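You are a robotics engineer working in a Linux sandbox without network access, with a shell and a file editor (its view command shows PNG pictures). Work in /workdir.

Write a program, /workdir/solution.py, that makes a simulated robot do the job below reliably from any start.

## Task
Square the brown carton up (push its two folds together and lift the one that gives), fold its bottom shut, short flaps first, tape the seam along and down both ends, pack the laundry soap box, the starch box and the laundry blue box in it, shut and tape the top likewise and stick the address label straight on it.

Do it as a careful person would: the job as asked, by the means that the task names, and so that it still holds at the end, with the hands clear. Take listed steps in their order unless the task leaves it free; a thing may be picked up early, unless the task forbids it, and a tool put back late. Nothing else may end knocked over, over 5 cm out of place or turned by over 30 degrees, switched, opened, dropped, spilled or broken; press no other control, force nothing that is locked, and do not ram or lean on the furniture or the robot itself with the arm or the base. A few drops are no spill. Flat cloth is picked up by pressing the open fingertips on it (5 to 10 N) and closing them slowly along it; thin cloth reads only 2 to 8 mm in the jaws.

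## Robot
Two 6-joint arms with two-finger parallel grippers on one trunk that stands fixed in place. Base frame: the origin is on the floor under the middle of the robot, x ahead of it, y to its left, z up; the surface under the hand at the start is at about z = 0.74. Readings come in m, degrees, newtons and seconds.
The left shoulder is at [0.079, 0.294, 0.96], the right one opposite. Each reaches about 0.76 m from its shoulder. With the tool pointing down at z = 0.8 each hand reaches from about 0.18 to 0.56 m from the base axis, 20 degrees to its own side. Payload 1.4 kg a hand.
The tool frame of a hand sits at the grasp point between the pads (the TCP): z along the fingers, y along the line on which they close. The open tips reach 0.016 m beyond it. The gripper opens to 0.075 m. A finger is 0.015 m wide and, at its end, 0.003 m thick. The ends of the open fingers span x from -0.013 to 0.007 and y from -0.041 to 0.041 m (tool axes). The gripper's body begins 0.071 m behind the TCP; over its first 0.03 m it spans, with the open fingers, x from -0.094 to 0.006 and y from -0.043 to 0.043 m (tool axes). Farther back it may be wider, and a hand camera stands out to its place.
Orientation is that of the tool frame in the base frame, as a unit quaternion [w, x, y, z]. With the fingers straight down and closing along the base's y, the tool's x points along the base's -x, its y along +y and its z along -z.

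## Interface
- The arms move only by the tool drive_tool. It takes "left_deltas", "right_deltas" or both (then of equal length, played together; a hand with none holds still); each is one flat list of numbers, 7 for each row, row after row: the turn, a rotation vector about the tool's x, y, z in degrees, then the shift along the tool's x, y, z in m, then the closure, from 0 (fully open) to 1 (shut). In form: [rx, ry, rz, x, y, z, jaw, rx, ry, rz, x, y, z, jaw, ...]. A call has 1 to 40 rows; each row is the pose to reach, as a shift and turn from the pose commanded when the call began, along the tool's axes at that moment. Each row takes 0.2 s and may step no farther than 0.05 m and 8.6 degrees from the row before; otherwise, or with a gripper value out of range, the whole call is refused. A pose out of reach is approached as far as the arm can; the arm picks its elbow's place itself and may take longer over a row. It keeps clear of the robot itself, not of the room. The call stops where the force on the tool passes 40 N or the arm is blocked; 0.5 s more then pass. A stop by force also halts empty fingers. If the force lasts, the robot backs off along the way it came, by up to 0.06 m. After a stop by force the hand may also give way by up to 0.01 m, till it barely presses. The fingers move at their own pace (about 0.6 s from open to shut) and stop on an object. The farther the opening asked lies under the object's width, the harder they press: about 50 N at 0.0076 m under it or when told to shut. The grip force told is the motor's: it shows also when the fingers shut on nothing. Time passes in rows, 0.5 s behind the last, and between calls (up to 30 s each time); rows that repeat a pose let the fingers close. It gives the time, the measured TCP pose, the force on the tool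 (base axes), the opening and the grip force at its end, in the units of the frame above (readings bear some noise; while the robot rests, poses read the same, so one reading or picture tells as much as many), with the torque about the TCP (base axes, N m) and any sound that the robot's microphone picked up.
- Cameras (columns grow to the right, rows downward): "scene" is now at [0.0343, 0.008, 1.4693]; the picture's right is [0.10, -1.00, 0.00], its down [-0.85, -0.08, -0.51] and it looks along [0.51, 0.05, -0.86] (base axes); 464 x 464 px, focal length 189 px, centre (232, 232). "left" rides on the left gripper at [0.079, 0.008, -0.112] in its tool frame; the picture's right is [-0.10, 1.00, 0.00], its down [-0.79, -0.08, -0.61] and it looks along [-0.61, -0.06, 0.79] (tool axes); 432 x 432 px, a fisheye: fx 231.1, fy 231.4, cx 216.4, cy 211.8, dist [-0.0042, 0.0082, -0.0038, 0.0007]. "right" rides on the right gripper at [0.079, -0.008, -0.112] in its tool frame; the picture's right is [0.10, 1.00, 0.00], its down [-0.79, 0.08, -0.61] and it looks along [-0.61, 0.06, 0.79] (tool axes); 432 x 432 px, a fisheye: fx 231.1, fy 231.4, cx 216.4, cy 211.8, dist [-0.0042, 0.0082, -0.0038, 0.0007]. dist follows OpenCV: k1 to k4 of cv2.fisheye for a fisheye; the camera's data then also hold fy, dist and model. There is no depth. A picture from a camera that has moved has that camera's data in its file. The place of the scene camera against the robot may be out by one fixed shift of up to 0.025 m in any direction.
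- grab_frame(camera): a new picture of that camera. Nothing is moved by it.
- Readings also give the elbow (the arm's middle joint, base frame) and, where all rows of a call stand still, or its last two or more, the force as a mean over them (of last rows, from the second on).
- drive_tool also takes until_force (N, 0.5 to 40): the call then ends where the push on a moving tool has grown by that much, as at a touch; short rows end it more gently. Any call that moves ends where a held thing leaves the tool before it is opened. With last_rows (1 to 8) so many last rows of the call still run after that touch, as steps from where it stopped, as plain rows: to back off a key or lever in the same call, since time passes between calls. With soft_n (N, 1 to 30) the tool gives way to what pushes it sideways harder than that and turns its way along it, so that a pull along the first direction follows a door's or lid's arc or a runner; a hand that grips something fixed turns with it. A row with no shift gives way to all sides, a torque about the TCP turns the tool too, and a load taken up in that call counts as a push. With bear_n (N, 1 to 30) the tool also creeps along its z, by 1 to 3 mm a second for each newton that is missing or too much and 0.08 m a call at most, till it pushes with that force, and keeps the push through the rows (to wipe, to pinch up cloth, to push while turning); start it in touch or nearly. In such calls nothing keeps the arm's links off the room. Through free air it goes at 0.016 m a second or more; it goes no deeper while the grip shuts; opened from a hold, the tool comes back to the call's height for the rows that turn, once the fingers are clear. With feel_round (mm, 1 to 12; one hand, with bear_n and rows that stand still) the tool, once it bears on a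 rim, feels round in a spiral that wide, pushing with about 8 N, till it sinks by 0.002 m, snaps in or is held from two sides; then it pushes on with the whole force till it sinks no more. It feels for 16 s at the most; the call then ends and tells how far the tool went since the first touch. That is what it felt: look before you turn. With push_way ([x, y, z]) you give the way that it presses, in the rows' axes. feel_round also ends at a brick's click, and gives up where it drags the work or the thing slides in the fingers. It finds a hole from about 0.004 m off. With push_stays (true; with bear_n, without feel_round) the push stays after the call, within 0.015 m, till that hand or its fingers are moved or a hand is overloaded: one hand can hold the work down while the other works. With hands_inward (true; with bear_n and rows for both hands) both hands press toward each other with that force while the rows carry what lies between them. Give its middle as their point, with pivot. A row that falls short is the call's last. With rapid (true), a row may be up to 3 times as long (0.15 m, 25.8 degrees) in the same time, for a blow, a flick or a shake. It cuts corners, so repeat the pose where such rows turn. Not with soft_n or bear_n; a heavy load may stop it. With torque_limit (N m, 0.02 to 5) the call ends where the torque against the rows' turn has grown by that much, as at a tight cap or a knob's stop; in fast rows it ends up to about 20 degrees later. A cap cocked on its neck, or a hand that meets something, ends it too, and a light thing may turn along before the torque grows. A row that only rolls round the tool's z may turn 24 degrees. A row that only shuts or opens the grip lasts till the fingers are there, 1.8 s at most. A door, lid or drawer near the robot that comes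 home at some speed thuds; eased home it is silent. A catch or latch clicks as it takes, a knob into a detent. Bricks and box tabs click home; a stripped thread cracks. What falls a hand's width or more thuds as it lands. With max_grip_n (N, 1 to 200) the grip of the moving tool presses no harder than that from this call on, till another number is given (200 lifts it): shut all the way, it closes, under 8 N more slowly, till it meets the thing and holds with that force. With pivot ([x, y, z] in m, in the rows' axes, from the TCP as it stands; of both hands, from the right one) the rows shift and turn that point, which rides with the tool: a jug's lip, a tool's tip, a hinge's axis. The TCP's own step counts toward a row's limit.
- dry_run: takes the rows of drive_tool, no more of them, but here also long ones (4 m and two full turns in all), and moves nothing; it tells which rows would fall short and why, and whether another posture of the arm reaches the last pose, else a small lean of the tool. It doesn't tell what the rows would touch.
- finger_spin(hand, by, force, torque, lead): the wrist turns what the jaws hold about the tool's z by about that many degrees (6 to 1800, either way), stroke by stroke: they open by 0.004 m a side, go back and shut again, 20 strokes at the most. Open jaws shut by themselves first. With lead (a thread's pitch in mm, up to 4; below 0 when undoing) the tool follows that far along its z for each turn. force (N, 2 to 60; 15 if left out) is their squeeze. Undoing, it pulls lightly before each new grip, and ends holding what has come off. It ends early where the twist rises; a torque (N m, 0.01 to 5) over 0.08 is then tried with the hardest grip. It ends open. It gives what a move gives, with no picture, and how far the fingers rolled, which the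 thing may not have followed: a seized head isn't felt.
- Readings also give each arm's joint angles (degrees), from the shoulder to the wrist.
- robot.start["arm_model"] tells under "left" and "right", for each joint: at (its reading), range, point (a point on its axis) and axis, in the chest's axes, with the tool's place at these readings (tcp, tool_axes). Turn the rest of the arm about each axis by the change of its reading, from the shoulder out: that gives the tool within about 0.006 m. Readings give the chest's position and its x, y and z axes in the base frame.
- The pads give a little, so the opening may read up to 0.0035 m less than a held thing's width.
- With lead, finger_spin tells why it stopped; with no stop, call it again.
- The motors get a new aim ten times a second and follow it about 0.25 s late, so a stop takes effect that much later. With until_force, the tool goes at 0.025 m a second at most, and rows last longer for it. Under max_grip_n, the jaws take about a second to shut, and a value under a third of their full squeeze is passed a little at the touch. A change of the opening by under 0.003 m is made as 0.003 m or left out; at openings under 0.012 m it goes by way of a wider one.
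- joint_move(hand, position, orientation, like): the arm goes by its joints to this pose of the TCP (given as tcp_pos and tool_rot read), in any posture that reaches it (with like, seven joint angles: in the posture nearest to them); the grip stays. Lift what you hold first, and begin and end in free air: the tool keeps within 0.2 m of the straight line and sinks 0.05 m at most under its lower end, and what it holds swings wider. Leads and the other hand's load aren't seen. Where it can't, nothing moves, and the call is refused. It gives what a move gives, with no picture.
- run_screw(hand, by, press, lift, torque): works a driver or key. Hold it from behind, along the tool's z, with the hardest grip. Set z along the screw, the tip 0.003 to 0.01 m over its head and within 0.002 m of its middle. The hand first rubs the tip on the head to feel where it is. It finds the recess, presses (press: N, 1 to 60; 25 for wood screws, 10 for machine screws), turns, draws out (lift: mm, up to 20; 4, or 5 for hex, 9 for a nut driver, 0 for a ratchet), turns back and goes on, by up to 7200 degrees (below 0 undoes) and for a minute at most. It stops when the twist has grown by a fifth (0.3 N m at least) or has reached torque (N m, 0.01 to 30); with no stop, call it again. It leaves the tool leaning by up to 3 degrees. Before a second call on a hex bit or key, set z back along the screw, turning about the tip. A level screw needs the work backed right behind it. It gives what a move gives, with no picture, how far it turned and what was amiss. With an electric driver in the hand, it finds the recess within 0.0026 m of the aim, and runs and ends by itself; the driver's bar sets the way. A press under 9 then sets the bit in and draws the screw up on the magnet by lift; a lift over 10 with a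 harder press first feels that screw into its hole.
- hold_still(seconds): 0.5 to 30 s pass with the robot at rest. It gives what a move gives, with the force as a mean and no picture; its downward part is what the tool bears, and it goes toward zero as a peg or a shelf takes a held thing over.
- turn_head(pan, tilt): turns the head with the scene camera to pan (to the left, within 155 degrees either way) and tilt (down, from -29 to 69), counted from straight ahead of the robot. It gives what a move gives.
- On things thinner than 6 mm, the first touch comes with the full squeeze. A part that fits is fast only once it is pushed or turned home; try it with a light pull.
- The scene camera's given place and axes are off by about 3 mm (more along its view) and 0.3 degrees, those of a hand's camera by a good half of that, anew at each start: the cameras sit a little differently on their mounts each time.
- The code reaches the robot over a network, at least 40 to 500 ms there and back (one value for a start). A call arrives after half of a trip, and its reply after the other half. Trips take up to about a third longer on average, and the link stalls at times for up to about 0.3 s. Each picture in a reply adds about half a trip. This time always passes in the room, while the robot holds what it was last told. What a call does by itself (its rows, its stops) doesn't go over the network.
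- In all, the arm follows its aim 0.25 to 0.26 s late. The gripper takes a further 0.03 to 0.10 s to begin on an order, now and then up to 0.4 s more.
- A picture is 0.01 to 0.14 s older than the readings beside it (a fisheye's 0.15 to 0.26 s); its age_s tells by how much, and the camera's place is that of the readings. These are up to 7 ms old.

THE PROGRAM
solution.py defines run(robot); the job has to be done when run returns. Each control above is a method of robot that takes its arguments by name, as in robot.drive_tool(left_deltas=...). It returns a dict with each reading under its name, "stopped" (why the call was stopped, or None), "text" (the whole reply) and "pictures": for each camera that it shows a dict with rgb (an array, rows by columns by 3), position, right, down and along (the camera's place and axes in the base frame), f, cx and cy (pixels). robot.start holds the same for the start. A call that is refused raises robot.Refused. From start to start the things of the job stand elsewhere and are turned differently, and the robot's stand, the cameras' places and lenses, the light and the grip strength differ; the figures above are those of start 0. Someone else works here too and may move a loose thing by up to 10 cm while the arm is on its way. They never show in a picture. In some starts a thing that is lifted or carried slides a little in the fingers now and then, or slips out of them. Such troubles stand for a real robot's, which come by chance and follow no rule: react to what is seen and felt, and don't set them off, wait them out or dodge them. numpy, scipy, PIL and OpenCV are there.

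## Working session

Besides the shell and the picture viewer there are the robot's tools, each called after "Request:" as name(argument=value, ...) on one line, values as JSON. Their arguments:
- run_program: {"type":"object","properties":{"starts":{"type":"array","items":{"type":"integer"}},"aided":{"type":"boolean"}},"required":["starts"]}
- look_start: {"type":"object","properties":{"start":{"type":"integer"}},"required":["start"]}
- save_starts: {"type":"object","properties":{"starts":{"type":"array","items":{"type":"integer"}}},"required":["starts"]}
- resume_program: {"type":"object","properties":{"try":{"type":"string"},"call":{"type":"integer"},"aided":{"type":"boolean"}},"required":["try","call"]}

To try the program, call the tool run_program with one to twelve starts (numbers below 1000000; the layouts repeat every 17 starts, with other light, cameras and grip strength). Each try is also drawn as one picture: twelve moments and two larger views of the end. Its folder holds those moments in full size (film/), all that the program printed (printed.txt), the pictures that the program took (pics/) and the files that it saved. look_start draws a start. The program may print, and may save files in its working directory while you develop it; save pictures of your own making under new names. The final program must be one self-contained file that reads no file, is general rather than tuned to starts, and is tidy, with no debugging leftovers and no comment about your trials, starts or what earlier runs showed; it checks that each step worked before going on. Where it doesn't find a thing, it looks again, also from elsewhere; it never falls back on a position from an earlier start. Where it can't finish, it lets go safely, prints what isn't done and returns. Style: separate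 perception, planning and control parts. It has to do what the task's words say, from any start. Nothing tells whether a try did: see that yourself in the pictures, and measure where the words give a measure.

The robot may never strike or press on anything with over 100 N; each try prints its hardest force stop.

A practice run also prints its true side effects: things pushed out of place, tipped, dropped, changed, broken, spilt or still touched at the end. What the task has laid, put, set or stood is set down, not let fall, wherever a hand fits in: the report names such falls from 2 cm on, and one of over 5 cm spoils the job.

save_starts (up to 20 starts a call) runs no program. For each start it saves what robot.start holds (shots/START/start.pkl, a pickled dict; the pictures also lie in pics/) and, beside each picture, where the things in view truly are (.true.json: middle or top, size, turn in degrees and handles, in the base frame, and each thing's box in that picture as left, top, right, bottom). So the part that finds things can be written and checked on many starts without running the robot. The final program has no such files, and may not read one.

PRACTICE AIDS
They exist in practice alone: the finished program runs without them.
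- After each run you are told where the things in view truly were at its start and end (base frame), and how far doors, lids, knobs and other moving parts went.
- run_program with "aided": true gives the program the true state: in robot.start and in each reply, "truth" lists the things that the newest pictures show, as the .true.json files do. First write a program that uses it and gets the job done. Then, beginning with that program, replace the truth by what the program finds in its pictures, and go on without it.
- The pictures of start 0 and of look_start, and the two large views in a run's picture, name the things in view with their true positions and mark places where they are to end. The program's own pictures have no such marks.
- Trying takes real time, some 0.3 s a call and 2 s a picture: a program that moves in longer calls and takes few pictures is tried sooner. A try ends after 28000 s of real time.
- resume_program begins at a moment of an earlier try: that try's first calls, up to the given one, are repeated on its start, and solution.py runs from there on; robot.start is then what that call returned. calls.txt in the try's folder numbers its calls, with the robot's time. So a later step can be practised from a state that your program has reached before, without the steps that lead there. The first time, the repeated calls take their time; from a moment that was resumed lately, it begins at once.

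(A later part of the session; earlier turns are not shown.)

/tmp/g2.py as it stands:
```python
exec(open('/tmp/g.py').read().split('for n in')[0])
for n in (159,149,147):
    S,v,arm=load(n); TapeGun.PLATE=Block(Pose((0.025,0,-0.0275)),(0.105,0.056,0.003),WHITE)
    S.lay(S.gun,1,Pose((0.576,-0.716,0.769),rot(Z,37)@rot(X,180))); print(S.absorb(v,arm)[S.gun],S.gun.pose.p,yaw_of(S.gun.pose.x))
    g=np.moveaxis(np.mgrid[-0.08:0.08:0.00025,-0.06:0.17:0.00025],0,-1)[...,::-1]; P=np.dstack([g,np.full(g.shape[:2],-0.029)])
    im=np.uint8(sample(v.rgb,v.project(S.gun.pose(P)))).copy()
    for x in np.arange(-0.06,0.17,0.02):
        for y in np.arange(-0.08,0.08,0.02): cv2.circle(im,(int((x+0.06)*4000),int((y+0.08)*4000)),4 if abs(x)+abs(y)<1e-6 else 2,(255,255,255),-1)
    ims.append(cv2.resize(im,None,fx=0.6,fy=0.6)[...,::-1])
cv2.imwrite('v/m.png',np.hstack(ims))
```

```bash
cd /workdir; ls; ls lib; wc -l lib/*; cat lib/54_places.py
```

```text
__pycache__
a1.py
a2.py
a3.py
a4.py
a5.py
a6.py
armerr.pkl
chk.py
chk2.py
dev.py
e_.py
ed.py
exp
fake.py
final.py
g1.py
g2.py
go.sh
lay.py
layouts.py
ld.py
lg.sh
lib
lib.py
lq.sh
mk.py
mk.sh
mont.py
off.py
off1.py
off2.py
off3.py
off4.py
off5.py
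old
p1.py
p2.py
pics
pm.py
rs.sh
runs
sc.sh
shots
solution.py
sq.sh
src
start0
t1.py
t2.py
t3.py
t4.py
t5.py
t6.py
t7.py
t8.py
t9.py
v
why.py
10_geometry.py
20_arm.py
30_things.py
40_perception.py
45_scene.py
50_planning.py
52_moves.py
54_places.py
60_control.py
70_job.py
99_dev.py
   146 lib/10_geometry.py
   152 lib/20_arm.py
   256 lib/30_things.py
   357 lib/40_perception.py
   176 lib/45_scene.py
   154 lib/50_planning.py
   557 lib/52_moves.py
   156 lib/54_places.py
   172 lib/60_control.py
   802 lib/70_job.py
   105 lib/99_dev.py
  3033 total


# ============================================================================
# Planning: where to work
# ============================================================================

WORK_PLACE, WORK_HEADING = vec(0.41, -0.15), -52
ELBOW_ROOM = 0.18   # no box is to lie nearer to the place of work
HARD_GRIP = 22   # from this cost of its best grip on, a thing is first slid to a better place


def gun_grip(gun, turn, tilt):
    """At `turn` 0 the camera rides on the handle's side, and the fingers' backs have to clear the roll."""
    along = -0.055 - 0.0007 * max(0, 10 - tilt) * (turn == 0)
    return handle_grip(turn + 180, 180 - tilt, along) if gun.way == gun.OVERTURNED else handle_grip(turn, tilt, along)


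def grip_cost(scene, thing, pose, arms, grips):
    """How hard it is for the arms to get hold of a thing at `pose` by one of the ranked grips."""
    def build(grip):
        return grip, (pose * grip, (pose * grip).backed(0.07))

    best = NO_CHOICE
    for arm in arms:
        best = choose(arm, build, Room.of(scene, arm, (thing, scene.table, *scene.arms)), Room([scene.table]), OPEN_HAND, best, grip=grips)
    return best.cost


def plan_freeing(scene, thing):
    """Slides the gun or a box that is hard to get hold of to where that is easier; there is no plan if that isn't needed or doesn't help."""
    tilts = ranked(0.5, 15, 25, 5, 35, -5, 45)
    if thing is scene.gun:
        arms, grips = [scene.right], [(cost, gun_grip(thing, turn, tilt)) for cost, tilt in tilts for turn in (0, 180)]
        point = vec(*thing.pose(ROLL)[:2], TABLE_Z + 0.055)
    else:
        arms, grips = scene.arms, [(cost + more, box_grip(thing, turn, tilt)) for cost, tilt in tilts for more, turn in box_turns(thing)]
        point = thing.pose(thing.height * Z)
    now, others, shifts = grip_cost(scene, thing, thing.pose, arms, grips), Room.of(scene, None, (thing, scene.table)), []
    if now < HARD_GRIP:
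        return NO_CHOICE
    for azimuth, distance in product(range(0, 360, 30), (0.03, 0.06, 0.1, 0.15, 0.2)):
        way = [thing.pose.shifted(part * heading(azimuth)) for part in np.linspace(0, distance, 1 + round(distance / 0.01))]
        gaps = [others.gap(cover(thing.hull(pose))) for pose in way]
        if min(gaps) > min(gaps[0], 0.012) - 0.002 and table_margin(scene, way[-1](np.zeros((1, 3)))) > 0.05:
            shifts.append((grip_cost(scene, thing, way[-1], arms, grips) + 30 * distance + 8 * lack(gaps[-1], 0.04), distance * heading(azimuth)))
    return plan_dragging(scene, thing, point, [(cost, shift) for cost, shift in shifts if cost < now - 5])


def plan_gun_move(scene, goal):
    """The grip, if possible with the camera on the handle's side, by which the gun goes to one of the ranked poses `goal`."""
    def build(goal, tilt, turn, lean):
        grip = gun_grip(scene.gun, turn, tilt)
        return (leaning(grip, lean), goal), [pose.backed(back) for pose in (scene.gun.pose * leaning(grip, lean), goal * grip) for back in (0, 0.07)]

    room = Room.of(scene, scene.right, (scene.gun, scene.table, scene.left))
    return need(choose(scene.right, build, room, hand=OPEN_HAND, goal=sorted(goal, key=lambda item: item[0])[:40], turn=ranked(6.0, 0, 180),
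                       tilt=ranked(0.5, 15, 25, 5, 35, -5, 45, -15), lean=around(0, 14, 2, 8.0)), "move the tape gun")


def gun_rests(scene):
    """Ranked poses, clear of the work, from which the gun can be taken with the taping grip."""
    room, rests = Room.of(scene, None, (scene.gun, scene.table)), []
    for x, y, yaw in product(np.arange(0.26, 0.58, 0.04), np.arange(-0.74, -0.44, 0.04), range(-180, 180, 15)):
        rest = Pose((x, y, TABLE_Z + scene.gun.height), rot(Z, yaw))
        margin = scene.right.margin(rest * TAPING_GRIP, (rest * TAPING_GRIP).backed(0.07))
        if margin > 5 and table_margin(scene, scene.gun.hull(rest)[1].corners()) > 0.04:
            balls = cover(scene.gun.hull(rest))
            apart = np.linalg.norm(balls[:, :2] - WORK_PLACE, axis=1).min()
            cost = 14 * lack(margin, 15) + 20 * lack(room.gap(balls), 0.09) + 20 * lack(apart - 0.25, 0.1)
            cost += 20 * max(0, norm(rest.p[:2] - scene.right.mount[:2]) - 0.42)
            rests.append((cost + 5 * norm(rest.p - scene.gun.pose.p) + abs(wrap(yaw - yaw_of(scene.gun.pose.x))) / 100, rest))
    return rests


Flip = namedtuple("Flip", "start grip high new_grip goal")


def plan_gun_flip(scene):
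    """The overturned gun is taken at `start` and lifted high, where it swings down in the loosened fingers; then it is laid on its plate."""
    gun, right = scene.gun, scene.right
    room, table, rests = Room.of(scene, right, (gun, scene.table, scene.left)), Room([scene.table]), gun_rests(scene)

    def lifting(grip, start, inward):
        tool = start * grip
        high = Pose(vec(*(tool.p + inward * unit(right.mount - tool.p))[:2], TABLE_Z + 0.265), rot(start.y, 12) @ tool.R)
        return (start, grip, high), [tool, tool.backed(0.07), high]

    def laying(grip, goal):
        return (grip, goal), [(goal * grip).backed(back) for back in (0, 0.07)]

    starts, flips = [(0, gun.pose)] + [(cost + 12, rest * Pose(R=rot(Y, -4) @ rot(X, 180))) for cost, rest in rests], []
    for turn in (0, 180):
        up = choose(right, partial(lifting, handle_grip(turn, 135, -0.09)), room, table, OPEN_HAND, start=starts, inward=ranked(1.0, 0, 0.05, 0.1))
        down = choose(right, partial(laying, handle_grip(turn, 45, -0.09)), room, table, OPEN_HAND, goal=rests)
        if up.plan and down.plan:
            flips.append(Choice(up.cost + down.cost, right, Flip(*up.plan, *down.plan), None))
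    return need(min(flips, key=lambda flip: flip.cost, default=NO_CHOICE), "turn the tape gun over")


def plan_gun_tipping(scene):
    """A fingertip pushes the gun that stands on an edge over on to its plate. The plan is the hand's way."""
    gun, best = scene.gun, POOR_CHOICE

    def build(azimuth, tilt):
        way = [tool_at(gun.pose(ROLL + back * Z) + up * Z, pointing(azimuth, tilt), TIP) for back, up in ((0.06, 0.1), (0.06, 0.035), (-0.04, 0.04))]
        return way, way

    for arm in scene.arms:
        best = choose(arm, build, Room.of(scene, arm, (gun, *scene.arms)), best=best, azimuth=around(yaw_of(-gun.pose.z), 30, 6, 0.5),
                      tilt=ranked(0.7, 12, 24, 0, 36, 48))
    return need(best, "tip the tape gun over")


def work_costs(scene, pose, end):
    """The costs of all that is done to that end of the carton at `pose`, one after the other."""
    done = {(BOTTOM, wall): 90 for wall in range(4) if end == TOP}
    opened = scene.imagine(pose, done)
    half_shut = scene.imagine(pose, {**done, **{(end, wall): 85 for wall in SHORT_WALLS}})
    shut = scene.imagine(pose, {**done, **{(end, wall): 90 for wall in range(4)}})
    yield 14 * lack(scene.right.margin(*(gun_at(seam_of(shut.carton, end), *key) * TAPING_GRIP for key in GUN_KEYS)), 15)
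    yield plan_pincer(shut, end).cost
    yield plan_anchor(shut, end).cost
    yield sum(choice.cost for choice in plan_long_flaps(half_shut, end))
    for wall in SHORT_WALLS:
        yield plan_stroke(opened, end, wall).cost
    if end == BOTTOM:
        yield sum(choice.cost for choice in plan_squeeze(shut)[1])
        return
    yield plan_label(shut).cost
    for box in scene.boxes:
        yield plan_packing(opened, box, None).cost


def plan_work_place(scene, end, plan_getting_there):
    """The choice that `plan_getting_there` gives for the pose at which the work on that end goes best."""
    room, places = Room.of(scene, None, (scene.carton, scene.table)), []
    for dx, dy, turn in product(np.arange(-0.06, 0.09, 0.02), np.arange(-0.12, 0.07, 0.03), (0, 4, -4, 8, -8)):
        pose = standing(WORK_PLACE + (dx, dy), WORK_HEADING + turn, end)
        base = Block(Pose((*pose.p[:2], TABLE_Z + 0.03), pose.R), (LENGTH, WIDTH, 0))
        cost = 25 * lack(room.gap(cover([base])), 0.06) + 12 * lack(table_margin(scene, base.corners()) + 0.04, 0.06)
        places.append((cost + 20 * math.hypot(dx, dy) + abs(turn) / 4, pose))
    best = POOR_CHOICE
    for count, (cost, pose) in enumerate(sorted(places, key=lambda place: place[0])):
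        if best.cost < max(cost, (24 if end == BOTTOM else 44) + count):
            break
        try:
            for part in work_costs(scene, pose, end):
                cost += part
                if cost > best.cost:
                    break
            else:
                choice = plan_getting_there(scene, end, pose)
                best = min(best, choice._replace(cost=cost + choice.cost), key=lambda choice: choice.cost)
        except Failed:
            continue
    return need(best, "bring the carton to a place of work")
```

```bash
cd /workdir; cat g2.py; cat g1.py; cat ed.py; cat mk.py; cat final.py
```

```text
from off1 import *
from multiprocessing import Pool
def trial(k):
    rng=np.random.default_rng(k); S=scene_of(k%12); g=S.gun; end=BOTTOM if k%2 else TOP
    S.put(S.carton,standing(vec(0.42,-0.14),-54,end),0.003); S.carton.values[SQUARE]=89
    for w in range(4):
        S.carton.values[S.carton.slot(end,w)]=88 if w in SHORT_WALLS else 52
        if end==TOP: S.carton.values[S.carton.slot(BOTTOM,w)]=90
    for b in S.boxes:
        if norm(b.pose.p[:2]-WORK_PLACE)<ELBOW_ROOM or end==TOP: S.put(b,Pose((0.4,0.4,b.pose.p[2]),b.pose.R),0.003)
    others=Room.of(S,None,(g,S.table)); way=int(rng.random()<0.35)
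    while True:
        base=g.lying(way); pose=Pose((rng.uniform(0.28,0.72),rng.uniform(-0.68,0.05),base.p[2]),rot(Z,rng.uniform(-180,180))@base.R)
        if others.gap(cover(g.hull(pose)))>0.003 and table_margin(S,pose.p[None])>0.03: break
    S.put(g,pose,0.003); log=[]; t=time.time()
    try:
        for _ in range(DRAGS):
            c=plan_freeing(S,g)
            if c.plan is None: break
            log.append((c.arm.name[0],round(c.cost),(c.plan[1].p-c.plan[0].p)[:2].round(2).tolist())); S.put(g,g.pose.shifted(c.plan[1].p-c.plan[0].p),0.003)
        if way:
            f=plan_gun_flip(S); cost=f.cost
            if f.plan.start.gap(g.pose)[0]>0.001: cost=plan_gun_move(S,[(0,f.plan.start)]).cost
        else: cost=plan_gun_move(S,gun_rests(S)).cost
        ok=True
    except Failed as e: ok=False; cost=99
    return k,ok,way,pose.p[:2].round(2),round(yaw_of(pose.x)),round(cost),log,round(time.time()-t)
DRAGS=globals().get('DRAGS',3)
if __name__=='__main__':
    ks=range(int(sys.argv[1])) if len(sys.argv)==2 else map(int,sys.argv[2:])
    with Pool(int(os.environ.get('P',4))) as p: R=p.map(trial,ks,1)
    print('ok',sum(r[1] for r in R),'of',len(R),'cost>30',sum(r[1] and r[5]>30 for r in R),'dragged',sum(bool(r[6]) for r in R),'max t',max(r[7] for r in R))
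    for r in [r for r in R if not r[1]][:int(os.environ.get('N',14))]: print(*r)
from off1 import *
import dev
def scene63():
    S=scene_of(0); j=json.load(open('runs/104_start63/pics/233_scene.json')); j['rgb']=cv2.imread('runs/104_start63/pics/233_scene.png')[...,::-1]
    S.table=None
    S.put(S.carton,standing(vec(0.421,-0.131),-56,BOTTOM),0.003); S.carton.values[SQUARE]=89
    for w,a in zip(range(4),(88,52,88,52)): S.carton.values[S.carton.slot(BOTTOM,w)]=88 if w in SHORT_WALLS else 52
    v=View(j); S.discover(v,None,[t for t in S.marks if t is not S.carton],True)
    g=S.gun; g.lying(0); R=rot(Z,128); S.put(g,Pose(vec(0.635,-0.405,0.769)-R@ROLL,R),0.003)
    return S
if __name__=='__main__':
    S=scene63(); g=S.gun
    for t in S.things(): print(t.name,t.pose.p,round(yaw_of(t.pose.x)),getattr(t,'way',None))
    print(S.table.corners()[:,:2].min(0),S.table.corners()[:,:2].max(0), g.pose(ROLL), g.pose(HANDLE.pose.p))
    t=time.time(); c=plan_freeing(S,g); print(c.cost,c.values,time.time()-t)
    tilts = ranked(0.5, 15, 25, 5, 35, -5, 45); grips=[(cost, gun_grip(g, turn, tilt)) for cost, tilt in tilts for turn in (0, 180)]
    print('now',grip_cost(S,g,g.pose,[S.right],grips)); others=Room.of(S,None,(g,S.table))
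    for az in range(90,300,30):
        print(az,[(round(grip_cost(S,g,g.pose.shifted(d*heading(az)),[S.right],grips)),round(1000*others.gap(cover(g.hull(g.pose.shifted(d*heading(az))))))) for d in (0,0.03,0.06,0.1,0.15,0.2,0.25)])
    p=vec(*g.pose(ROLL)[:2],TABLE_Z+0.055)
    print([(tl,round(S.right.solve(tip_on(p,pointing(yaw_of(p-S.right.mount),tl)))[1])) for tl in (15,25,35,45)])
def sub(f,a,b):
    import glob
    f=glob.glob('/workdir/lib/'+f+'*')[0]; s=open(f).read(); assert s.count(a)==1,(f,a,s.count(a)); open(f,'w').write(s.replace(a,b))
def between(f,a,b,new):
    import glob
    f=glob.glob('/workdir/lib/'+f+'*')[0]; s=open(f).read(); assert s.count(a)==1,(f,a,s.count(a)); i=s.index(a); j=s.index(b,i+1) if b else len(s); open(f,'w').write(s[:i]+new+s[j:])
#!/usr/bin/env python3
"""mk.py last retry [run:step ...]: dev build"""
import sys,glob,base64,os,py_compile
os.chdir('/workdir'); saved=[]
for a in sys.argv[3:]:
    r,k=a.split(':'); d=glob.glob(f'runs/{r}*')[0]
    _,n,t=[l.split() for l in open(d+'/s/index') if l.split()[0]==k][0]; saved.append((float(t),base64.b64encode(open(f'{d}/s/{k}','rb').read()).decode())); print(d,'call',n)
s=''.join(open(f).read() for f in sorted(glob.glob('lib/[0-8]*.py')))+f'\nFINE,LAST,RETRY,SAVED=[{os.environ.get("FINE","")}],{sys.argv[1]},{sys.argv[2]},{saved!r}\n'+open('lib/99_dev.py').read()+(open(os.environ['EXP']).read() if 'EXP' in os.environ else '')
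open('solution.py','w').write(s); py_compile.compile('solution.py',doraise=True)
#!/usr/bin/env python3
"""final.py: clean build"""
import glob,os,py_compile
os.chdir('/workdir')
s=''.join(open(f).read() for f in sorted(glob.glob('lib/[0-8]*.py')))
s=''.join(l for l in s.splitlines(True) if '# DEV' not in l)
assert 'SPY' not in s
open('solution.py','w').write(s); py_compile.compile('solution.py',doraise=True); print(len(s.splitlines()),'lines')
```

```bash
cd /workdir; cat lib/70_job.py
```

```text
# ============================================================================
# The job
# ============================================================================

HEAD_POSES = ((-10, 50), (-40, 52), (25, 52), (-10, 66))
SPRUNG_BACK = 47   # the angle to which the carton springs back from square
SQUARE_ENOUGH = 70   # from here on the folded flaps pull it square
FOLD_FORCE = ((2.5, 7), (3.5, 11), (5, 15), (7, 18), (10, 18), (15, 16), (21, 12.5), (30, 9), (45, 8.5))   # the carton's angle and the push
TACTICS = ((1.0, 0.0015, 0), (1.15, 0.001, 2), (1.25, 0.004, 2))   # the share of that push, the right fingertip's rise and the left one's press
BOX_GRIP, LOOSENING = 25, (36, 27, 20, 14, 10)
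TRIES = 7

# The way of the gun's roller in the seam's frame: x, z, the gun's lean, and the push along x and z
TAPE_ON = ((0.135, -0.04, 12, 0, 0), (0.128, -0.04, 11, 0, 0), (0.116, -0.04, 10, -4, 0), (0.116, -0.04, 10, -7, 0), (0.116, -0.026, 10, -7, 0),
           (0.116, -0.012, 10, -6, 0), (0.116, 0, 10, -3, 0), (0.114, 0.018, 11, -1, 0), (0.102, 0.018, 12, 0, 0), (0.09, 0.016, 13, 0, 0),
           (0.085, 0.012, 13, 0, -5), (0.07, 0.012, 15, 0, -8), (0.05, 0.012, 17, 0, -10), (0.025, 0.012, 19, 0, -10))
TAPE_ALONG = ((0, 0.012, 25, 0, -10), (-0.025, 0.012, 30, 0, -10), (-0.048, 0.012, 35, 0, -10), (-0.066, 0.012, 40, 0, -9), (-0.08, 0.012, 44, 0, -7),
              (-0.09, 0.012, 47, 0, -5), (-0.098, 0.012, 50, 0, -3), (-0.106, 0.013, 53, 0, -1), (-0.114, 0.013, 54, 0, -1),
              (-0.123, 0.013, 54, 0, -1), (-0.132, 0.013, 54, 0, -1))
TAPE_DOWN = ((-0.119, 0.008, 56, 0, 0), (-0.121, 0, 57, 0, 0), (-0.119, -0.008, 57, 1, 0), (-0.116, -0.01, 57, 4, 0), (-0.116, -0.025, 56, 5, 0),
             (-0.116, -0.04, 55, 5, 0), (-0.116, -0.055, 53, 5, 0))
TAPE_CUT = ((-0.116, -0.06, 48, 5, 0), (-0.117, -0.06, 42, 5, 0), (-0.12, -0.06, 36, 6, 0), (-0.123, -0.06, 30, 6, 0), (-0.126, -0.063, 24, 6, 0),
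            (-0.128, -0.068, 18, 6, 0))
OVER_EDGE = -0.111   # from here on the roller can go down the near end


class Job:
    def __init__(self, robot):
        self.scene = Scene(robot.start)
        self.hands = Hands(robot, self.scene)
        self.gun_rest = self.work_pose = self.labelling = None

    # ---- Looking ----

    def park(self, *arms):
        for arm in sorted(arms, key=lambda arm: -arm.side * arm.pose.p[1]):
            pose = Pose((0.12, 0.52 * arm.side, 1.0), pointing(60 * arm.side, 0))
            if arm.pose.gap(pose)[0] > 0.04:
                self.hands.travel(arm, pose)

    def close_view(self, arms, target, azimuth, elevation, distance):
        """A view of a point through the camera of one of the arms, and that arm."""
        choice = plan_view(self.scene, arms, target, azimuth, elevation, distance)
        self.park(*(other for other in self.scene.arms if other is not choice.arm))
        self.hands.travel(choice.arm, choice.plan, 0)
        return self.hands.picture(choice.arm), choice.arm

    def look_inside(self):
        scene = self.scene
        scene.note_contents(*self.close_view(scene.arms, scene.carton.pose.p, yaw_of(seam_of(scene.carton, TOP).x) + 180, 82, 0.3))

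    def survey(self, wanted, fallen=False, spared=()):
        """Finds things afresh with the arms out of the way; for those that are not seen the head turns and the hands go to look.

        Things that can be `spared` for now may stay out of sight.
        """
        scene, hands = self.scene, self.hands
        self.park(*scene.arms)
        for pan, tilt in HEAD_POSES:
            hands.call("turn_head", pan=pan, tilt=tilt)
            wanted = scene.discover(hands.picture(), None, wanted, fallen)
            if not wanted:
                break
        hands.call("turn_head", pan=HEAD_POSES[0][0], tilt=HEAD_POSES[0][1])
        wanted = [thing for thing in wanted if thing not in (scene.leaflet, *spared)]
        if wanted and scene.carton.found and scene.carton.upper_end() == TOP:
            self.look_inside()
            wanted = [thing for thing in wanted if thing not in scene.boxes or not thing.packed]
        for y in (0.1, -0.2, 0.4, -0.5):
            if wanted:
                wanted = scene.discover(*self.close_view(scene.arms, vec(0.45, y, TABLE_Z), 180, 75, 0.42), wanted, fallen)
        if wanted:
            raise Failed("can't find the " + " and the ".join(thing.name for thing in wanted), wanted[0])

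    def sight(self, thing, arm=None, doubt=0.005, least=0.45):
        """Looks at a thing through an arm's camera or the scene camera, and makes sure that it is where it should be."""
        for scale in (1, 2.5):
            self.scene.belief.loosen(thing, scale * (0.7 * GRIPPED if thing.holder else RESTING * doubt))
            count, share = self.hands.look(arm)[thing]
            if count >= 10 and share >= least:
                return
        raise Failed(f"the {thing.name} is not where it should be", thing)

    # ---- Mishaps ----

    def get_clear(self, arm, leaving):
        """Draws a hand back and up till `leaving` finds a way."""
        for away in (arm.pose.backed(0.04), arm.pose.backed(0.04).shifted(0.06 * Z), arm.pose.backed(0.04).shifted(0.12 * Z)):
            try:
                return leaving()
            except Failed as failure:
                if failure.thing:
                    raise
                self.hands.move(arm, away, until_force=20)
        return leaving()

    def let_go(self, arm):
        """Puts down what a hand still holds, and takes the hand away."""
        scene, hands = self.scene, self.hands
        for thing in scene.held_by(arm):
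            if arm.opening > 0.012:
                self.get_clear(arm, partial(hands.travel, arm, thing.rest.shifted(0.06 * Z) * thing.local.inv()))
                self.lower(thing, thing.rest, 0.02)
            else:
                scene.put(thing, thing.rest, 0.01)
                thing.found = False
        if hands.jaw[arm] < arm.opening - 0.001:
            hands.grip(arm, arm.opening + 0.015)
            hands.move(arm, arm.pose.backed(0.055), until_force=20)
        if scene.carton.found and Room(scene.carton.hull()).gap(arm.body()[:TIPS]) < 0.02:
            with suppress(Failed):
                hands.move(arm, arm.pose.shifted(0.07 * Z), until_force=20)
        self.get_clear(arm, partial(self.park, arm))

    def recover(self, doubted):
        """Frees the hands and makes out how things now lie, above all the one in doubt."""
        scene = self.scene
        self.hands.wait(1)
        for arm in scene.arms:
            if np.abs(self.hands.give[arm]).max() > 6:
                self.hands.relax(arm)
        for arm in sorted(scene.arms, key=lambda arm: len(scene.held_by(arm))):
            self.let_go(arm)
        for thing in scene.things():
            scene.belief.loosen(thing, RESTING * 0.003)
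        seen = self.hands.look()
        loose = [thing for thing in scene.marks if thing is not scene.leaflet and not (thing in scene.boxes and thing.packed)]
        scene.guesses = {thing: [] for thing in loose if thing is doubted}
        strays = [thing for thing in loose if not thing.found or (seen[thing][1] < 0.5 and (seen[thing][0] > 15 or thing is doubted))]
        spared = [box for box in scene.boxes if box is not doubted] + [scene.gun] * (len(scene.carton.taped) == 2)
        if strays:
            self.survey(strays, fallen=True, spared=spared)
        for thing in [thing for thing in scene.guesses if thing.found]:
            elevation, distance = (60, 0.24) if thing is not scene.carton else (75 if thing.upper_end() else 60, 0.34)
            count, share = scene.reconsider(*self.close_view(scene.arms, thing.pose.p, 180, elevation, distance), thing)
            thing.found = count >= 10 and share >= 0.4
            if not (thing.found or thing in spared):
                raise Failed(f"can't make out how the {thing.name} lies", thing)
        if scene.gun.found and scene.gun.way != scene.gun.UPRIGHT:
            (self.turn_gun_over if scene.gun.way == scene.gun.OVERTURNED else self.tip_gun_over)()
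        self.park(*scene.arms)

    def attempt(self, step):
        mishap = None
        for arm in self.scene.arms:
            arm.barred.clear()
        for _ in range(TRIES):
            try:
                if mishap:
                    self.recover(mishap.thing or self.scene.carton)
                return step()
            except Failed as failure:
                print(f"Mishap: {failure}")
                SPY.say('MISHAP', failure)  # DEV
                mishap = failure
        raise mishap

    # ---- Taking and putting ----

    def take(self, arm, thing, grip, width, force):
        hands, planned = self.hands, thing.pose
        hands.travel(arm, (thing.pose * grip).backed(0.07), min(width + 0.03, FULL_OPENING))
        self.sight(thing, arm, 0.012)
        if thing.pose.gap(planned)[0] > 0.03:
            raise Failed(f"the {thing.name} has been moved", thing)
        hands.move(arm, (thing.pose * grip).backed(0.035), speed=0.12)
        self.sight(thing, arm)
        hands.settle({arm: (thing.pose * grip).backed(0.03)}, 0.003)
        hands.move(arm, thing.pose * grip)
        hands.settle({arm: thing.pose * grip}, 0.003)
        hands.grip(arm, 0, force)
        if abs(arm.opening - width) > 0.005:
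            raise Failed(f"the hand has not got hold of the {thing.name}", thing)
        self.scene.hold(thing, arm)
        hands.move(arm, arm.pose.shifted(0.06 * Z))
        self.sight(thing, arm)

    def lower(self, thing, pose, clearance):
        """Sets a held thing down at `pose` from above, and lets go of it."""
        arm, hands = thing.holder, self.hands
        grip = thing.local.inv()
        hands.move(arm, pose.shifted(0.012 * Z) * grip)
        hands.settle({arm: pose.shifted(0.012 * Z) * grip}, 0.003)
        hands.touch(arm, pose.shifted(-0.008 * Z) * grip)
        self.scene.put(thing, pose, 0.005)
        hands.grip(arm, arm.opening + clearance)
        hands.move(arm, (pose * grip).backed(0.07), speed=0.12)

    def set_down(self, thing, pose):
        arm = thing.holder
        self.get_clear(arm, partial(self.hands.travel, arm, pose.shifted(0.05 * Z) * thing.local.inv()))
        self.sight(thing, arm)
        self.lower(thing, pose, 0.025)
        self.sight(thing, arm)

    def feel_table(self, poses, level):
        """Sets shut fingertips on the table below {arm: pose}; returns how far over `level` each seems to stand there."""
        def height(pose):
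            return pose(TIP_CORNERS)[:, 2].min() - level

        poses = {arm: pose.shifted(-height(pose) * Z) for arm, pose in poses.items()}
        self.hands.settle({arm: pose.shifted(0.005 * Z) for arm, pose in poses.items()}, 0.002)
        for arm, pose in poses.items():
            self.hands.touch(arm, pose.shifted(-0.007 * Z))
        heights = {arm: np.clip(height(arm.pose), -0.004, 0.004) for arm in poses}
        self.hands.follow({arm: [pose.shifted((heights[arm] + 0.006) * Z)] for arm, pose in poses.items()})
        return heights

    def pinch_flap(self, arm):
        if self.hands.jaw[arm] > 0:
            self.hands.grip(arm, 0)
        if not 0.0012 < arm.opening < 0.008:
            raise Failed("the hand has not got hold of the flap")

    def take_flap(self, arm, pinching):
        """Pinches a flap of the standing carton in the pose that `pinching` gives from what is then known."""
        hands = self.hands
        hands.travel(arm, pinching().backed(0.05), 0.04)
        self.sight(self.scene.carton, arm, 0.01)
        hands.settle({arm: pinching().backed(0.035)}, 0.003)
        hands.move(arm, pinching())
        hands.settle({arm: pinching()}, 0.002)
        self.pinch_flap(arm)

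    def drag(self, thing, choice):
        scene, hands = self.scene, self.hands
        arm, (start, goal) = choice.arm, choice.plan
        self.park(*(other for other in scene.arms if other is not arm))
        hands.travel(arm, start.shifted(0.04 * Z), 0)
        self.sight(thing, arm, 0.012)
        hands.settle({arm: start.shifted(0.01 * Z)}, 0.003)
        press, pull = (6 + thing.weight) * Z, (2 + 0.7 * thing.weight) * unit(goal.p - start.p + 1e-6 * X)
        hands.move(arm, *(Stop(pose, loads=[(share * pull - press, pose(TIP))]) for pose, share in ((start, 0), (start, 1), (goal, 1))), speed=0.04)
        hands.move(arm, goal, goal.shifted(0.05 * Z))
        scene.put(thing, thing.pose.shifted(goal.p - start.p), 0.015)
        self.park(arm)
        self.sight(thing, None, 0.015)

    def free(self, thing):
        """Makes sure that the gun or a box lies where a hand can get hold of it."""
        if not thing.found:
            raise Failed(f"the {thing.name} is out of sight", thing)
        for _ in range(3):
            choice = plan_freeing(self.scene, thing)
            if choice.plan is None:
                break
            self.drag(thing, choice)

    def move_gun(self, goals):
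        gun = self.scene.gun
        self.free(gun)
        choice = plan_gun_move(self.scene, goals)
        grip, goal = choice.plan
        self.take(choice.arm, gun, grip, HANDLE.size[1], FULL_GRIP)
        self.set_down(gun, goal)

    def tip_gun_over(self):
        scene, hands, gun = self.scene, self.hands, self.scene.gun
        choice = plan_gun_tipping(scene)
        arm, (high, start, goal) = choice.arm, choice.plan
        self.park(*(other for other in scene.arms if other is not arm))
        hands.travel(arm, high, 0)
        hands.move(arm, start, goal, speed=0.04)
        hands.move(arm, goal.shifted(0.07 * Z))
        scene.lay(gun, gun.UPRIGHT, Pose((*gun.pose(-0.075 * Z)[:2], TABLE_Z + gun.height), rot(Z, yaw_of(gun.pose.x))))
        self.park(arm)
        self.sight(gun, None, 0.015)

    def turn_gun_over(self):
        scene, hands, gun, right = self.scene, self.hands, self.scene.gun, self.scene.right
        self.free(gun)
        flip = plan_gun_flip(scene).plan
        if flip.start.gap(gun.pose)[0] > 0.001:
            self.move_gun([(0, flip.start)])
        self.take(right, gun, flip.grip, HANDLE.size[1], FULL_GRIP)
        hands.travel(right, flip.high)
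        for force in (*LOOSENING, FULL_GRIP):
            hands.grip(right, 0, force)
        gun.put(right.pose * flip.new_grip.inv(), right)
        gun.way, gun.rest = gun.UPRIGHT, flip.goal
        scene.belief.renew(gun, 2 * GRIPPED)
        self.sight(gun, right)
        self.set_down(gun, flip.goal)

    # ---- The steps ----

    def find_things(self):
        self.survey(list(self.scene.marks))

    def make_room(self):
        for box in self.scene.boxes:
            if norm(box.pose.p[:2] - WORK_PLACE) < ELBOW_ROOM:
                self.free(box)
                self.carry(box, plan_clearing(self.scene, box))
        self.ready_gun()

    def ready_gun(self):
        """The gun goes to a place beside the work, turned so that it can be taken the right way round for taping."""
        self.move_gun(gun_rests(self.scene))
        self.gun_rest = self.scene.gun.pose
< truncated lines 303-510 >
...ollow({left: [Stop(at(last), 0.012)], right: [pressed((last + 68) / 2)]}, speed=0.02)
        SPY.say('pressed at', np.round(1000 * (carton.pose * carton.hinge(end, first)).inv()(right.pose(TIP + 0.007 * X))), round(1000 * PRESS_ARM * sin(last + 4)))  # DEV
        if (carton.pose * carton.hinge(end, first)).inv()(right.pose(TIP))[1] < 0.022:
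            raise Failed("the finger has slid off the first long flap")
        hands.move(left, at(last).backed(0.05))
        hands.move(right, pressed((last + 89) / 2), pressed(89), speed=0.05)
        scene.expect(carton.slot(end, first), 88, 3)
        at = second_pinch.plan
        self.take_flap(left, lambda: at(carton.angle(end, second)))
        start = carton.angle(end, second)
        self.bend_flap(at, end, second, [*np.linspace(start, second_pinch.values["last"], 6)[1:], 60, HALF_SHUT], 2)
        hands.move(right, *(pressing.plan(angle, up)[0] for angle, up in ((75, 0), (55, 0.003), (HALF_SHUT, 0.04))))
        way = [carton.pose.toward(self.work_pose, t) * carton.pose.inv() * at(HALF_SHUT) for t in (0.25, 0.5, 0.75, 1)]
        hands.move(left, *way, spin=20)
        hands.grip(left, 0.02)
        hands.move(left, way[-1].backed(0.05), speed=0.12)
        scene.put(carton, self.work_pose, 0.006)
        for wall, angle in ((first, 51), (second, 34)):
            scene.expect(carton.slot(end, wall), angle, 7)
        self.sight(carton, left, least=0.6)
        if not within_span(carton, end):
            raise Failed("the long flaps have not stayed folded")

    def press_seam(self, end):
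        scene, hands, carton = self.scene, self.hands, self.scene.carton
        left, at = scene.left, plan_pincer(scene, end).plan
        hands.travel(left, at(0, 0.042)[0], FULL_OPENING)
        self.sight(carton, left, 0.01)
        hands.settle({left: at(0, 0.028)[0]}, 0.002)
        hands.move(left, *(Stop(*at(progress)) for progress in np.linspace(0, 1, 7)), speed=0.04)
        if abs(seam_of(carton, end).inv()(left.pose(TIP))[1]) > 0.011:
            raise Failed("a finger has slid off a long flap")
        for wall in range(4):
            scene.expect(carton.slot(end, wall), 90, 2)
        scene.reshape(90, 1)
        self.sight(carton, None, 0.003, 0.35)

    def roll(self, end, way, fix, last_x=-math.inf):
        """Takes the gun's roller along a way, at most till it has passed `last_x`; tells whether the tape has been cut.

        `fix` is the shift that keeps the roller on that way where it doesn't press.
        """
        scene, hands, gun = self.scene, self.hands, self.scene.gun
        for x, z, lean, *push in way:
            seam, force = seam_of(scene.carton, end), vec(push[0], 0, push[1])
            pose = gun_at(seam, x, z, lean).shifted(seam.R @ fix)
            with suppress(Failed):
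                hands.move(scene.right, Stop(pose * gun.local.inv(), loads=[(seam.R @ force, pose(ROLLER))]), speed=0.04, spin=20)
            if scene.right.opening < 0.012:
                raise Failed("the tape gun has slipped out of the hand", gun)
            if "snap" in hands.heard:
                return True
            scene.belief.loosen(gun, 0.15 * GRIPPED)
            hands.look(scene.right)
            error = vec(x, 0, z) - seam_of(scene.carton, end).inv()(gun.pose(ROLLER))
            free = (np.abs(force) < 2.5) | (X * error * force > 0)
            fix[:] = np.clip(fix + 0.6 * error * free, -0.02, 0.02)
            SPY.roller((x, z, lean), scene, end, fix)  # DEV
            if x - error[0] < last_x:
                break
        return False

    def hold_down(self, end):
        """The left hand goes from the seam to beside it."""
        hands, left = self.hands, self.scene.left
        hands.move(left, left.pose.shifted(0.03 * Z), left.pose.shifted(0.03 * Z).backed(0.04))
        anchor = plan_anchor(self.scene, end).plan
        hands.travel(left, anchor.shifted(0.03 * Z), 0)
        hands.move(left, anchor, Stop(anchor, loads=[(-14 * Z, anchor(TIP))]), speed=0.04)

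    def lay_tape(self, end):
        scene, hands, carton, gun = self.scene, self.hands, self.scene.carton, self.scene.gun
        left, right = scene.arms
        if min(carton.angle(end, wall) for wall in LONG_WALLS) < 55:
            self.centre(end)
        if not within_span(carton, end):
            self.fold_long(end)
        if min(carton.angle(end, wall) for wall in LONG_WALLS) < 55 and plan_anchor(scene, end).cost > 22:
            self.centre(end, (0.015, 2))
        if not gun.found or grip_cost(scene, gun, gun.pose, [right], [(0, TAPING_GRIP)]) > 12:
            self.ready_gun()
        self.take(right, gun, TAPING_GRIP, HANDLE.size[1], FULL_GRIP)
        self.press_seam(end)
        hands.travel(right, gun_at(seam_of(carton, end), *GUN_KEYS[0]).shifted(0.02 * seam_of(carton, end).x) * gun.local.inv())
        self.sight(gun, right)
        fix = np.zeros(3)
        self.roll(end, TAPE_ON, fix)
        try:
            self.hold_down(end)
        except Failed:
            self.let_go(left)
        cut = self.roll(end, TAPE_ALONG, fix, OVER_EDGE)
        fix[::2] = -0.003, max(fix[2], 0.005)
        if not (cut or self.roll(end, TAPE_DOWN + TAPE_CUT, fix)):
            raise Failed("the tape has not been cut")
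        carton.taped.add(end)
        away = gun.pose.shifted(-0.03 * seam_of(carton, end).x)
        hands.move(right, away * gun.local.inv())
        hands.move(left, left.pose.shifted(0.018 * Z))
        self.park(left)
        self.set_down(gun, self.gun_rest)

    def tape(self, end):
        scene, carton = self.scene, self.scene.carton
        if end not in carton.taped:
            self.lay_tape(end)
        for wall in LONG_WALLS:
            scene.expect(carton.slot(end, wall), 87, 10)
        self.sight(carton, None, 0.01)
        if min(carton.angle(end, wall) for wall in LONG_WALLS) < 75:
            carton.taped.remove(end)
            raise Failed("the tape doesn't hold the flaps")
        for wall in range(4):
            scene.expect(carton.slot(end, wall), 90, 0.3)
        for arm in scene.arms:
            seam = seam_of(carton, end)
            view, _ = self.close_view([arm], seam(vec(-arm.side * LENGTH / 2, 0, -0.02)), yaw_of(-arm.side * seam.x), 35, 0.2)
            scene.absorb(view, arm)
            if taped_share(view, seam_of(carton, end), -arm.side) < 0.5:
                carton.taped.remove(end)
                raise Failed("the tape doesn't go down an end")
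        self.park(*scene.arms)

    def lay_over(self):
        """Lays the carton with its taped bottom up on a side."""
        scene, hands, carton = self.scene, self.hands, self.scene.carton
        if carton.upper_end() != BOTTOM:
            return
        way, choices = plan_squeeze(scene)
        at = {choice.arm: choice.plan for choice in choices}
        for arm in scene.arms:
            hands.travel(arm, at[arm](0, 0.03), 0)
            self.sight(carton, arm, 0.008)
        way[0], last = carton.pose, len(way) - 1
        hands.settle({arm: at[arm](0, 0.012) for arm in at}, 0.002)

        def held(arm, index):
            tip = at[arm](index)(TIP)
            return Stop(at[arm](index), loads=[(9 * unit(at[arm](index, -0.01)(TIP) - tip) + 0.4 * Z, tip)])

        hands.follow({arm: [at[arm](0), held(arm, 0)] for arm in at}, speed=0.04)
        hands.follow({arm: [held(arm, index) for index in range(1, last + 1)] for arm in at}, speed=0.06, spin=20)
        hands.follow({arm: [at[arm](last), at[arm](last, 0.03)] for arm in at}, speed=0.05)
        scene.put(carton, way[last], 0.012)
        self.park(*scene.arms)
        self.sight(carton)

    def carry(self, box, choice):
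        self.park(*(other for other in self.scene.arms if other is not choice.arm))
        self.take(choice.arm, box, choice.plan.grip, choice.plan.width, BOX_GRIP)
        self.set_down(box, choice.plan.goal())

    def pack(self, box):
        scene, hands, carton = self.scene, self.hands, self.scene.carton
        if box.packed:
            return
        self.centre(TOP)
        self.free(box)
        for worst in (plan_packing(scene, box, None).cost + 10, 35):
            if plan_packing(scene, box, box.pose).cost > worst:
                self.carry(box, plan_handing_on(scene, box))
        arm, carry = scene.right, need(plan_packing(scene, box, box.pose), f"pack the {box.name}").plan

        def at(t):
            return carry.above().toward(carry.goal(), t) * grip

        self.park(scene.left)
        self.take(arm, box, carry.grip, carry.width, BOX_GRIP)
        hands.travel(arm, carry.above() * box.local.inv())
        self.sight(carton, arm, 0.01)
        grip = box.local.inv()
        hands.move(arm, at(0.25), at(0.5), speed=0.1)
        self.sight(box, arm)
        grip = box.local.inv()
        hands.settle({arm: at(0.5)}, 0.002)
        hands.move(arm, at(0.75), at(1), speed=0.06)
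        hands.grip(arm, arm.opening + 0.008)
        scene.put(box, Pose((*box.pose.p[:2], TABLE_Z + 2 * CARD + box.height), rot(Z, yaw_of(box.pose.x))), 0.005)
        hands.move(arm, *map(at, (0.75, 0.5, 0.25, 0)), speed=0.12)
        box.found = False
        scene.note_contents(hands.picture(arm), arm)
        if not box.packed:
            raise Failed(f"the {box.name} is not in the carton", box)

    def label_has_left(self, view, arm):
        scene = self.scene
        scene.absorb(view, arm)
        if white_patch(view, scene.feeder.pose * LABEL.pose, LABEL.size)[0] > LABEL_AREA / 2:
            return False
        scene.empty_feeder()
        return True

    def peel_label(self):
        scene, hands, feeder, left = self.scene, self.hands, self.scene.feeder, self.scene.left
        if self.labelling and hands.jaw[left] == 0 and self.label_has_left(*self.close_view([scene.right], feeder.pose(LABEL.pose.p), 200, 70, 0.3)):
            return
        self.labelling = plan_label(scene).plan

        def taking(*shift):
            return feeder.pose * LABEL.pose * Pose(shift) * self.labelling.grip

        self.park(scene.right)
        hands.travel(left, taking(0, -0.04, 0), 0.026)
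        self.sight(feeder, left, 0.012)
        hands.settle({left: taking(0, -0.025, 0)}, 0.002)
        self.sight(feeder, left, 0.002)
        hands.move(left, taking(0, 0, 0), speed=0.04)
        hands.settle({left: taking(0, 0, 0)}, 0.0015)
        with suppress(Failed):
            hands.grip(left, 0)
        hands.move(left, *(taking(0, y, z) for y, z in ((-0.005, 0.01), (-0.02, 0.03), (-0.05, 0.06), (-0.03, 0.14))), speed=0.03)
        if not self.label_has_left(hands.picture(left), left):
            raise Failed("the label has stayed on the feeder", feeder)

    def label_place(self):
        return seam_of(self.scene.carton, TOP) * self.labelling.place

    def lay_label(self):
        """The label clings to the left hand, so the right one holds it down while that lets go."""
        scene, hands = self.scene, self.hands
        left, right = scene.arms

        def laying(*shift):
            return self.label_place() * Pose(shift, rot(Z, -self.labelling.twist)) * self.labelling.grip

        hands.travel(left, laying(0, 0.008, 0.08))
        self.sight(scene.carton, left, 0.008)
        hands.settle({left: laying(0, 0.008, 0.07)}, 0.0015)
        hands.move(left, *(laying(0, y, z) for y, z in ((0.007, 0.045), (0.003, 0.025), (0, 0.01), (0, 0))), speed=0.03)
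        press = plan_label_press(scene, self.label_place(), left.body()).plan
        hands.travel(right, press.shifted(0.03 * Z), 0)
        hands.move(right, press, Stop(press, loads=[(-7 * Z, press(TIP))]), speed=0.04)
        hands.move(left, Stop(laying(0, 0, 0.004), 0.014), speed=0.01)
        away = unit((laying(0, 0, 0)(TIP) - press(TIP)) * (1, 1, 0))
        hands.move(left, laying(0, 0, 0.004).shifted(0.03 * away), laying(0, 0, 0.05).shifted(0.05 * away), speed=0.04)
        hands.move(right, press.shifted(0.02 * Z))
        self.park(left)

    def press_label(self):
        scene, hands, right = self.scene, self.hands, self.scene.right
        press = plan_label_press(scene, self.label_place(), scene.left.body()).plan
        hands.travel(right, press.shifted(0.02 * Z), 0)
        dabs = []
        for x, y in ((0, 0), (-0.022, -0.04), (0.022, -0.04), (0.022, 0.04), (-0.022, 0.04)):
            dab = tip_on(self.label_place()(vec(x, y, 0)), press.R)
            dabs += [dab.shifted(0.02 * Z), Stop(dab, loads=[(-6 * Z, dab(TIP))]), dab.shifted(0.02 * Z)]
        hands.move(right, *dabs)
        view, _ = self.close_view([right], self.label_place().p, 200, 80, 0.26)
        scene.absorb(view, right)
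        area, skew = white_patch(view, seam_of(scene.carton, TOP), (LENGTH, WIDTH))
        print(f"The label covers {area / LABEL_AREA:.0%} of its size on the carton and is {abs(skew):.1f} degrees off straight.")
        if area < 0.8 * LABEL_AREA or abs(skew) > 8:
            raise Failed("the label doesn't lie flat and straight on the carton")

    def put_gun_back(self):
        if self.scene.gun.home:
            self.move_gun([(0, self.scene.gun.home)])
        self.park(*self.scene.arms)

    def steps(self):
        def shutting(end, name):
            return [*((f"fold a short flap of the {name}", partial(self.fold_short, end, wall)) for wall in SHORT_WALLS),
                    (f"fold the long flaps of the {name}", partial(self.fold_long, end)), (f"tape the {name}", partial(self.tape, end))]

        return [("find the things", self.find_things), ("make room for the work", self.make_room), ("square the carton up", self.square),
                ("stand the carton bottom up", partial(self.stand_up, BOTTOM)), *shutting(BOTTOM, "bottom"),
                ("lay the carton over", self.lay_over), ("stand the carton top up", partial(self.stand_up, TOP)),
                *((f"pack the {box.name}", partial(self.pack, box)) for box in self.scene.boxes), *shutting(TOP, "top"),
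                ("take the label", self.peel_label), ("stick the label on", self.lay_label), ("press the label down", self.press_label),
                ("put the tape gun back", self.put_gun_back)]

    def give_up(self):
        """Lets go of everything, puts the tape gun back if that can be done, and takes the hands away."""
        freeing = [partial(self.let_go, arm) for arm in self.scene.arms]
        for action in (*freeing, partial(self.attempt, self.put_gun_back), *freeing):
            try:
                action()
            except Exception as failure:
                print(f"While clearing up: {failure}")


def run(robot):
    job = Job(robot)
    steps = job.steps()
    for index, (name, step) in enumerate(steps):
        try:
            job.attempt(step)
        except Exception as failure:
            print(f"Could not {name}: {failure}.")
            job.give_up()
            print("Not done: " + "; ".join(name for name, _ in steps[index:]) + ".")
            return
    print("The carton is packed, taped and labelled.")
```

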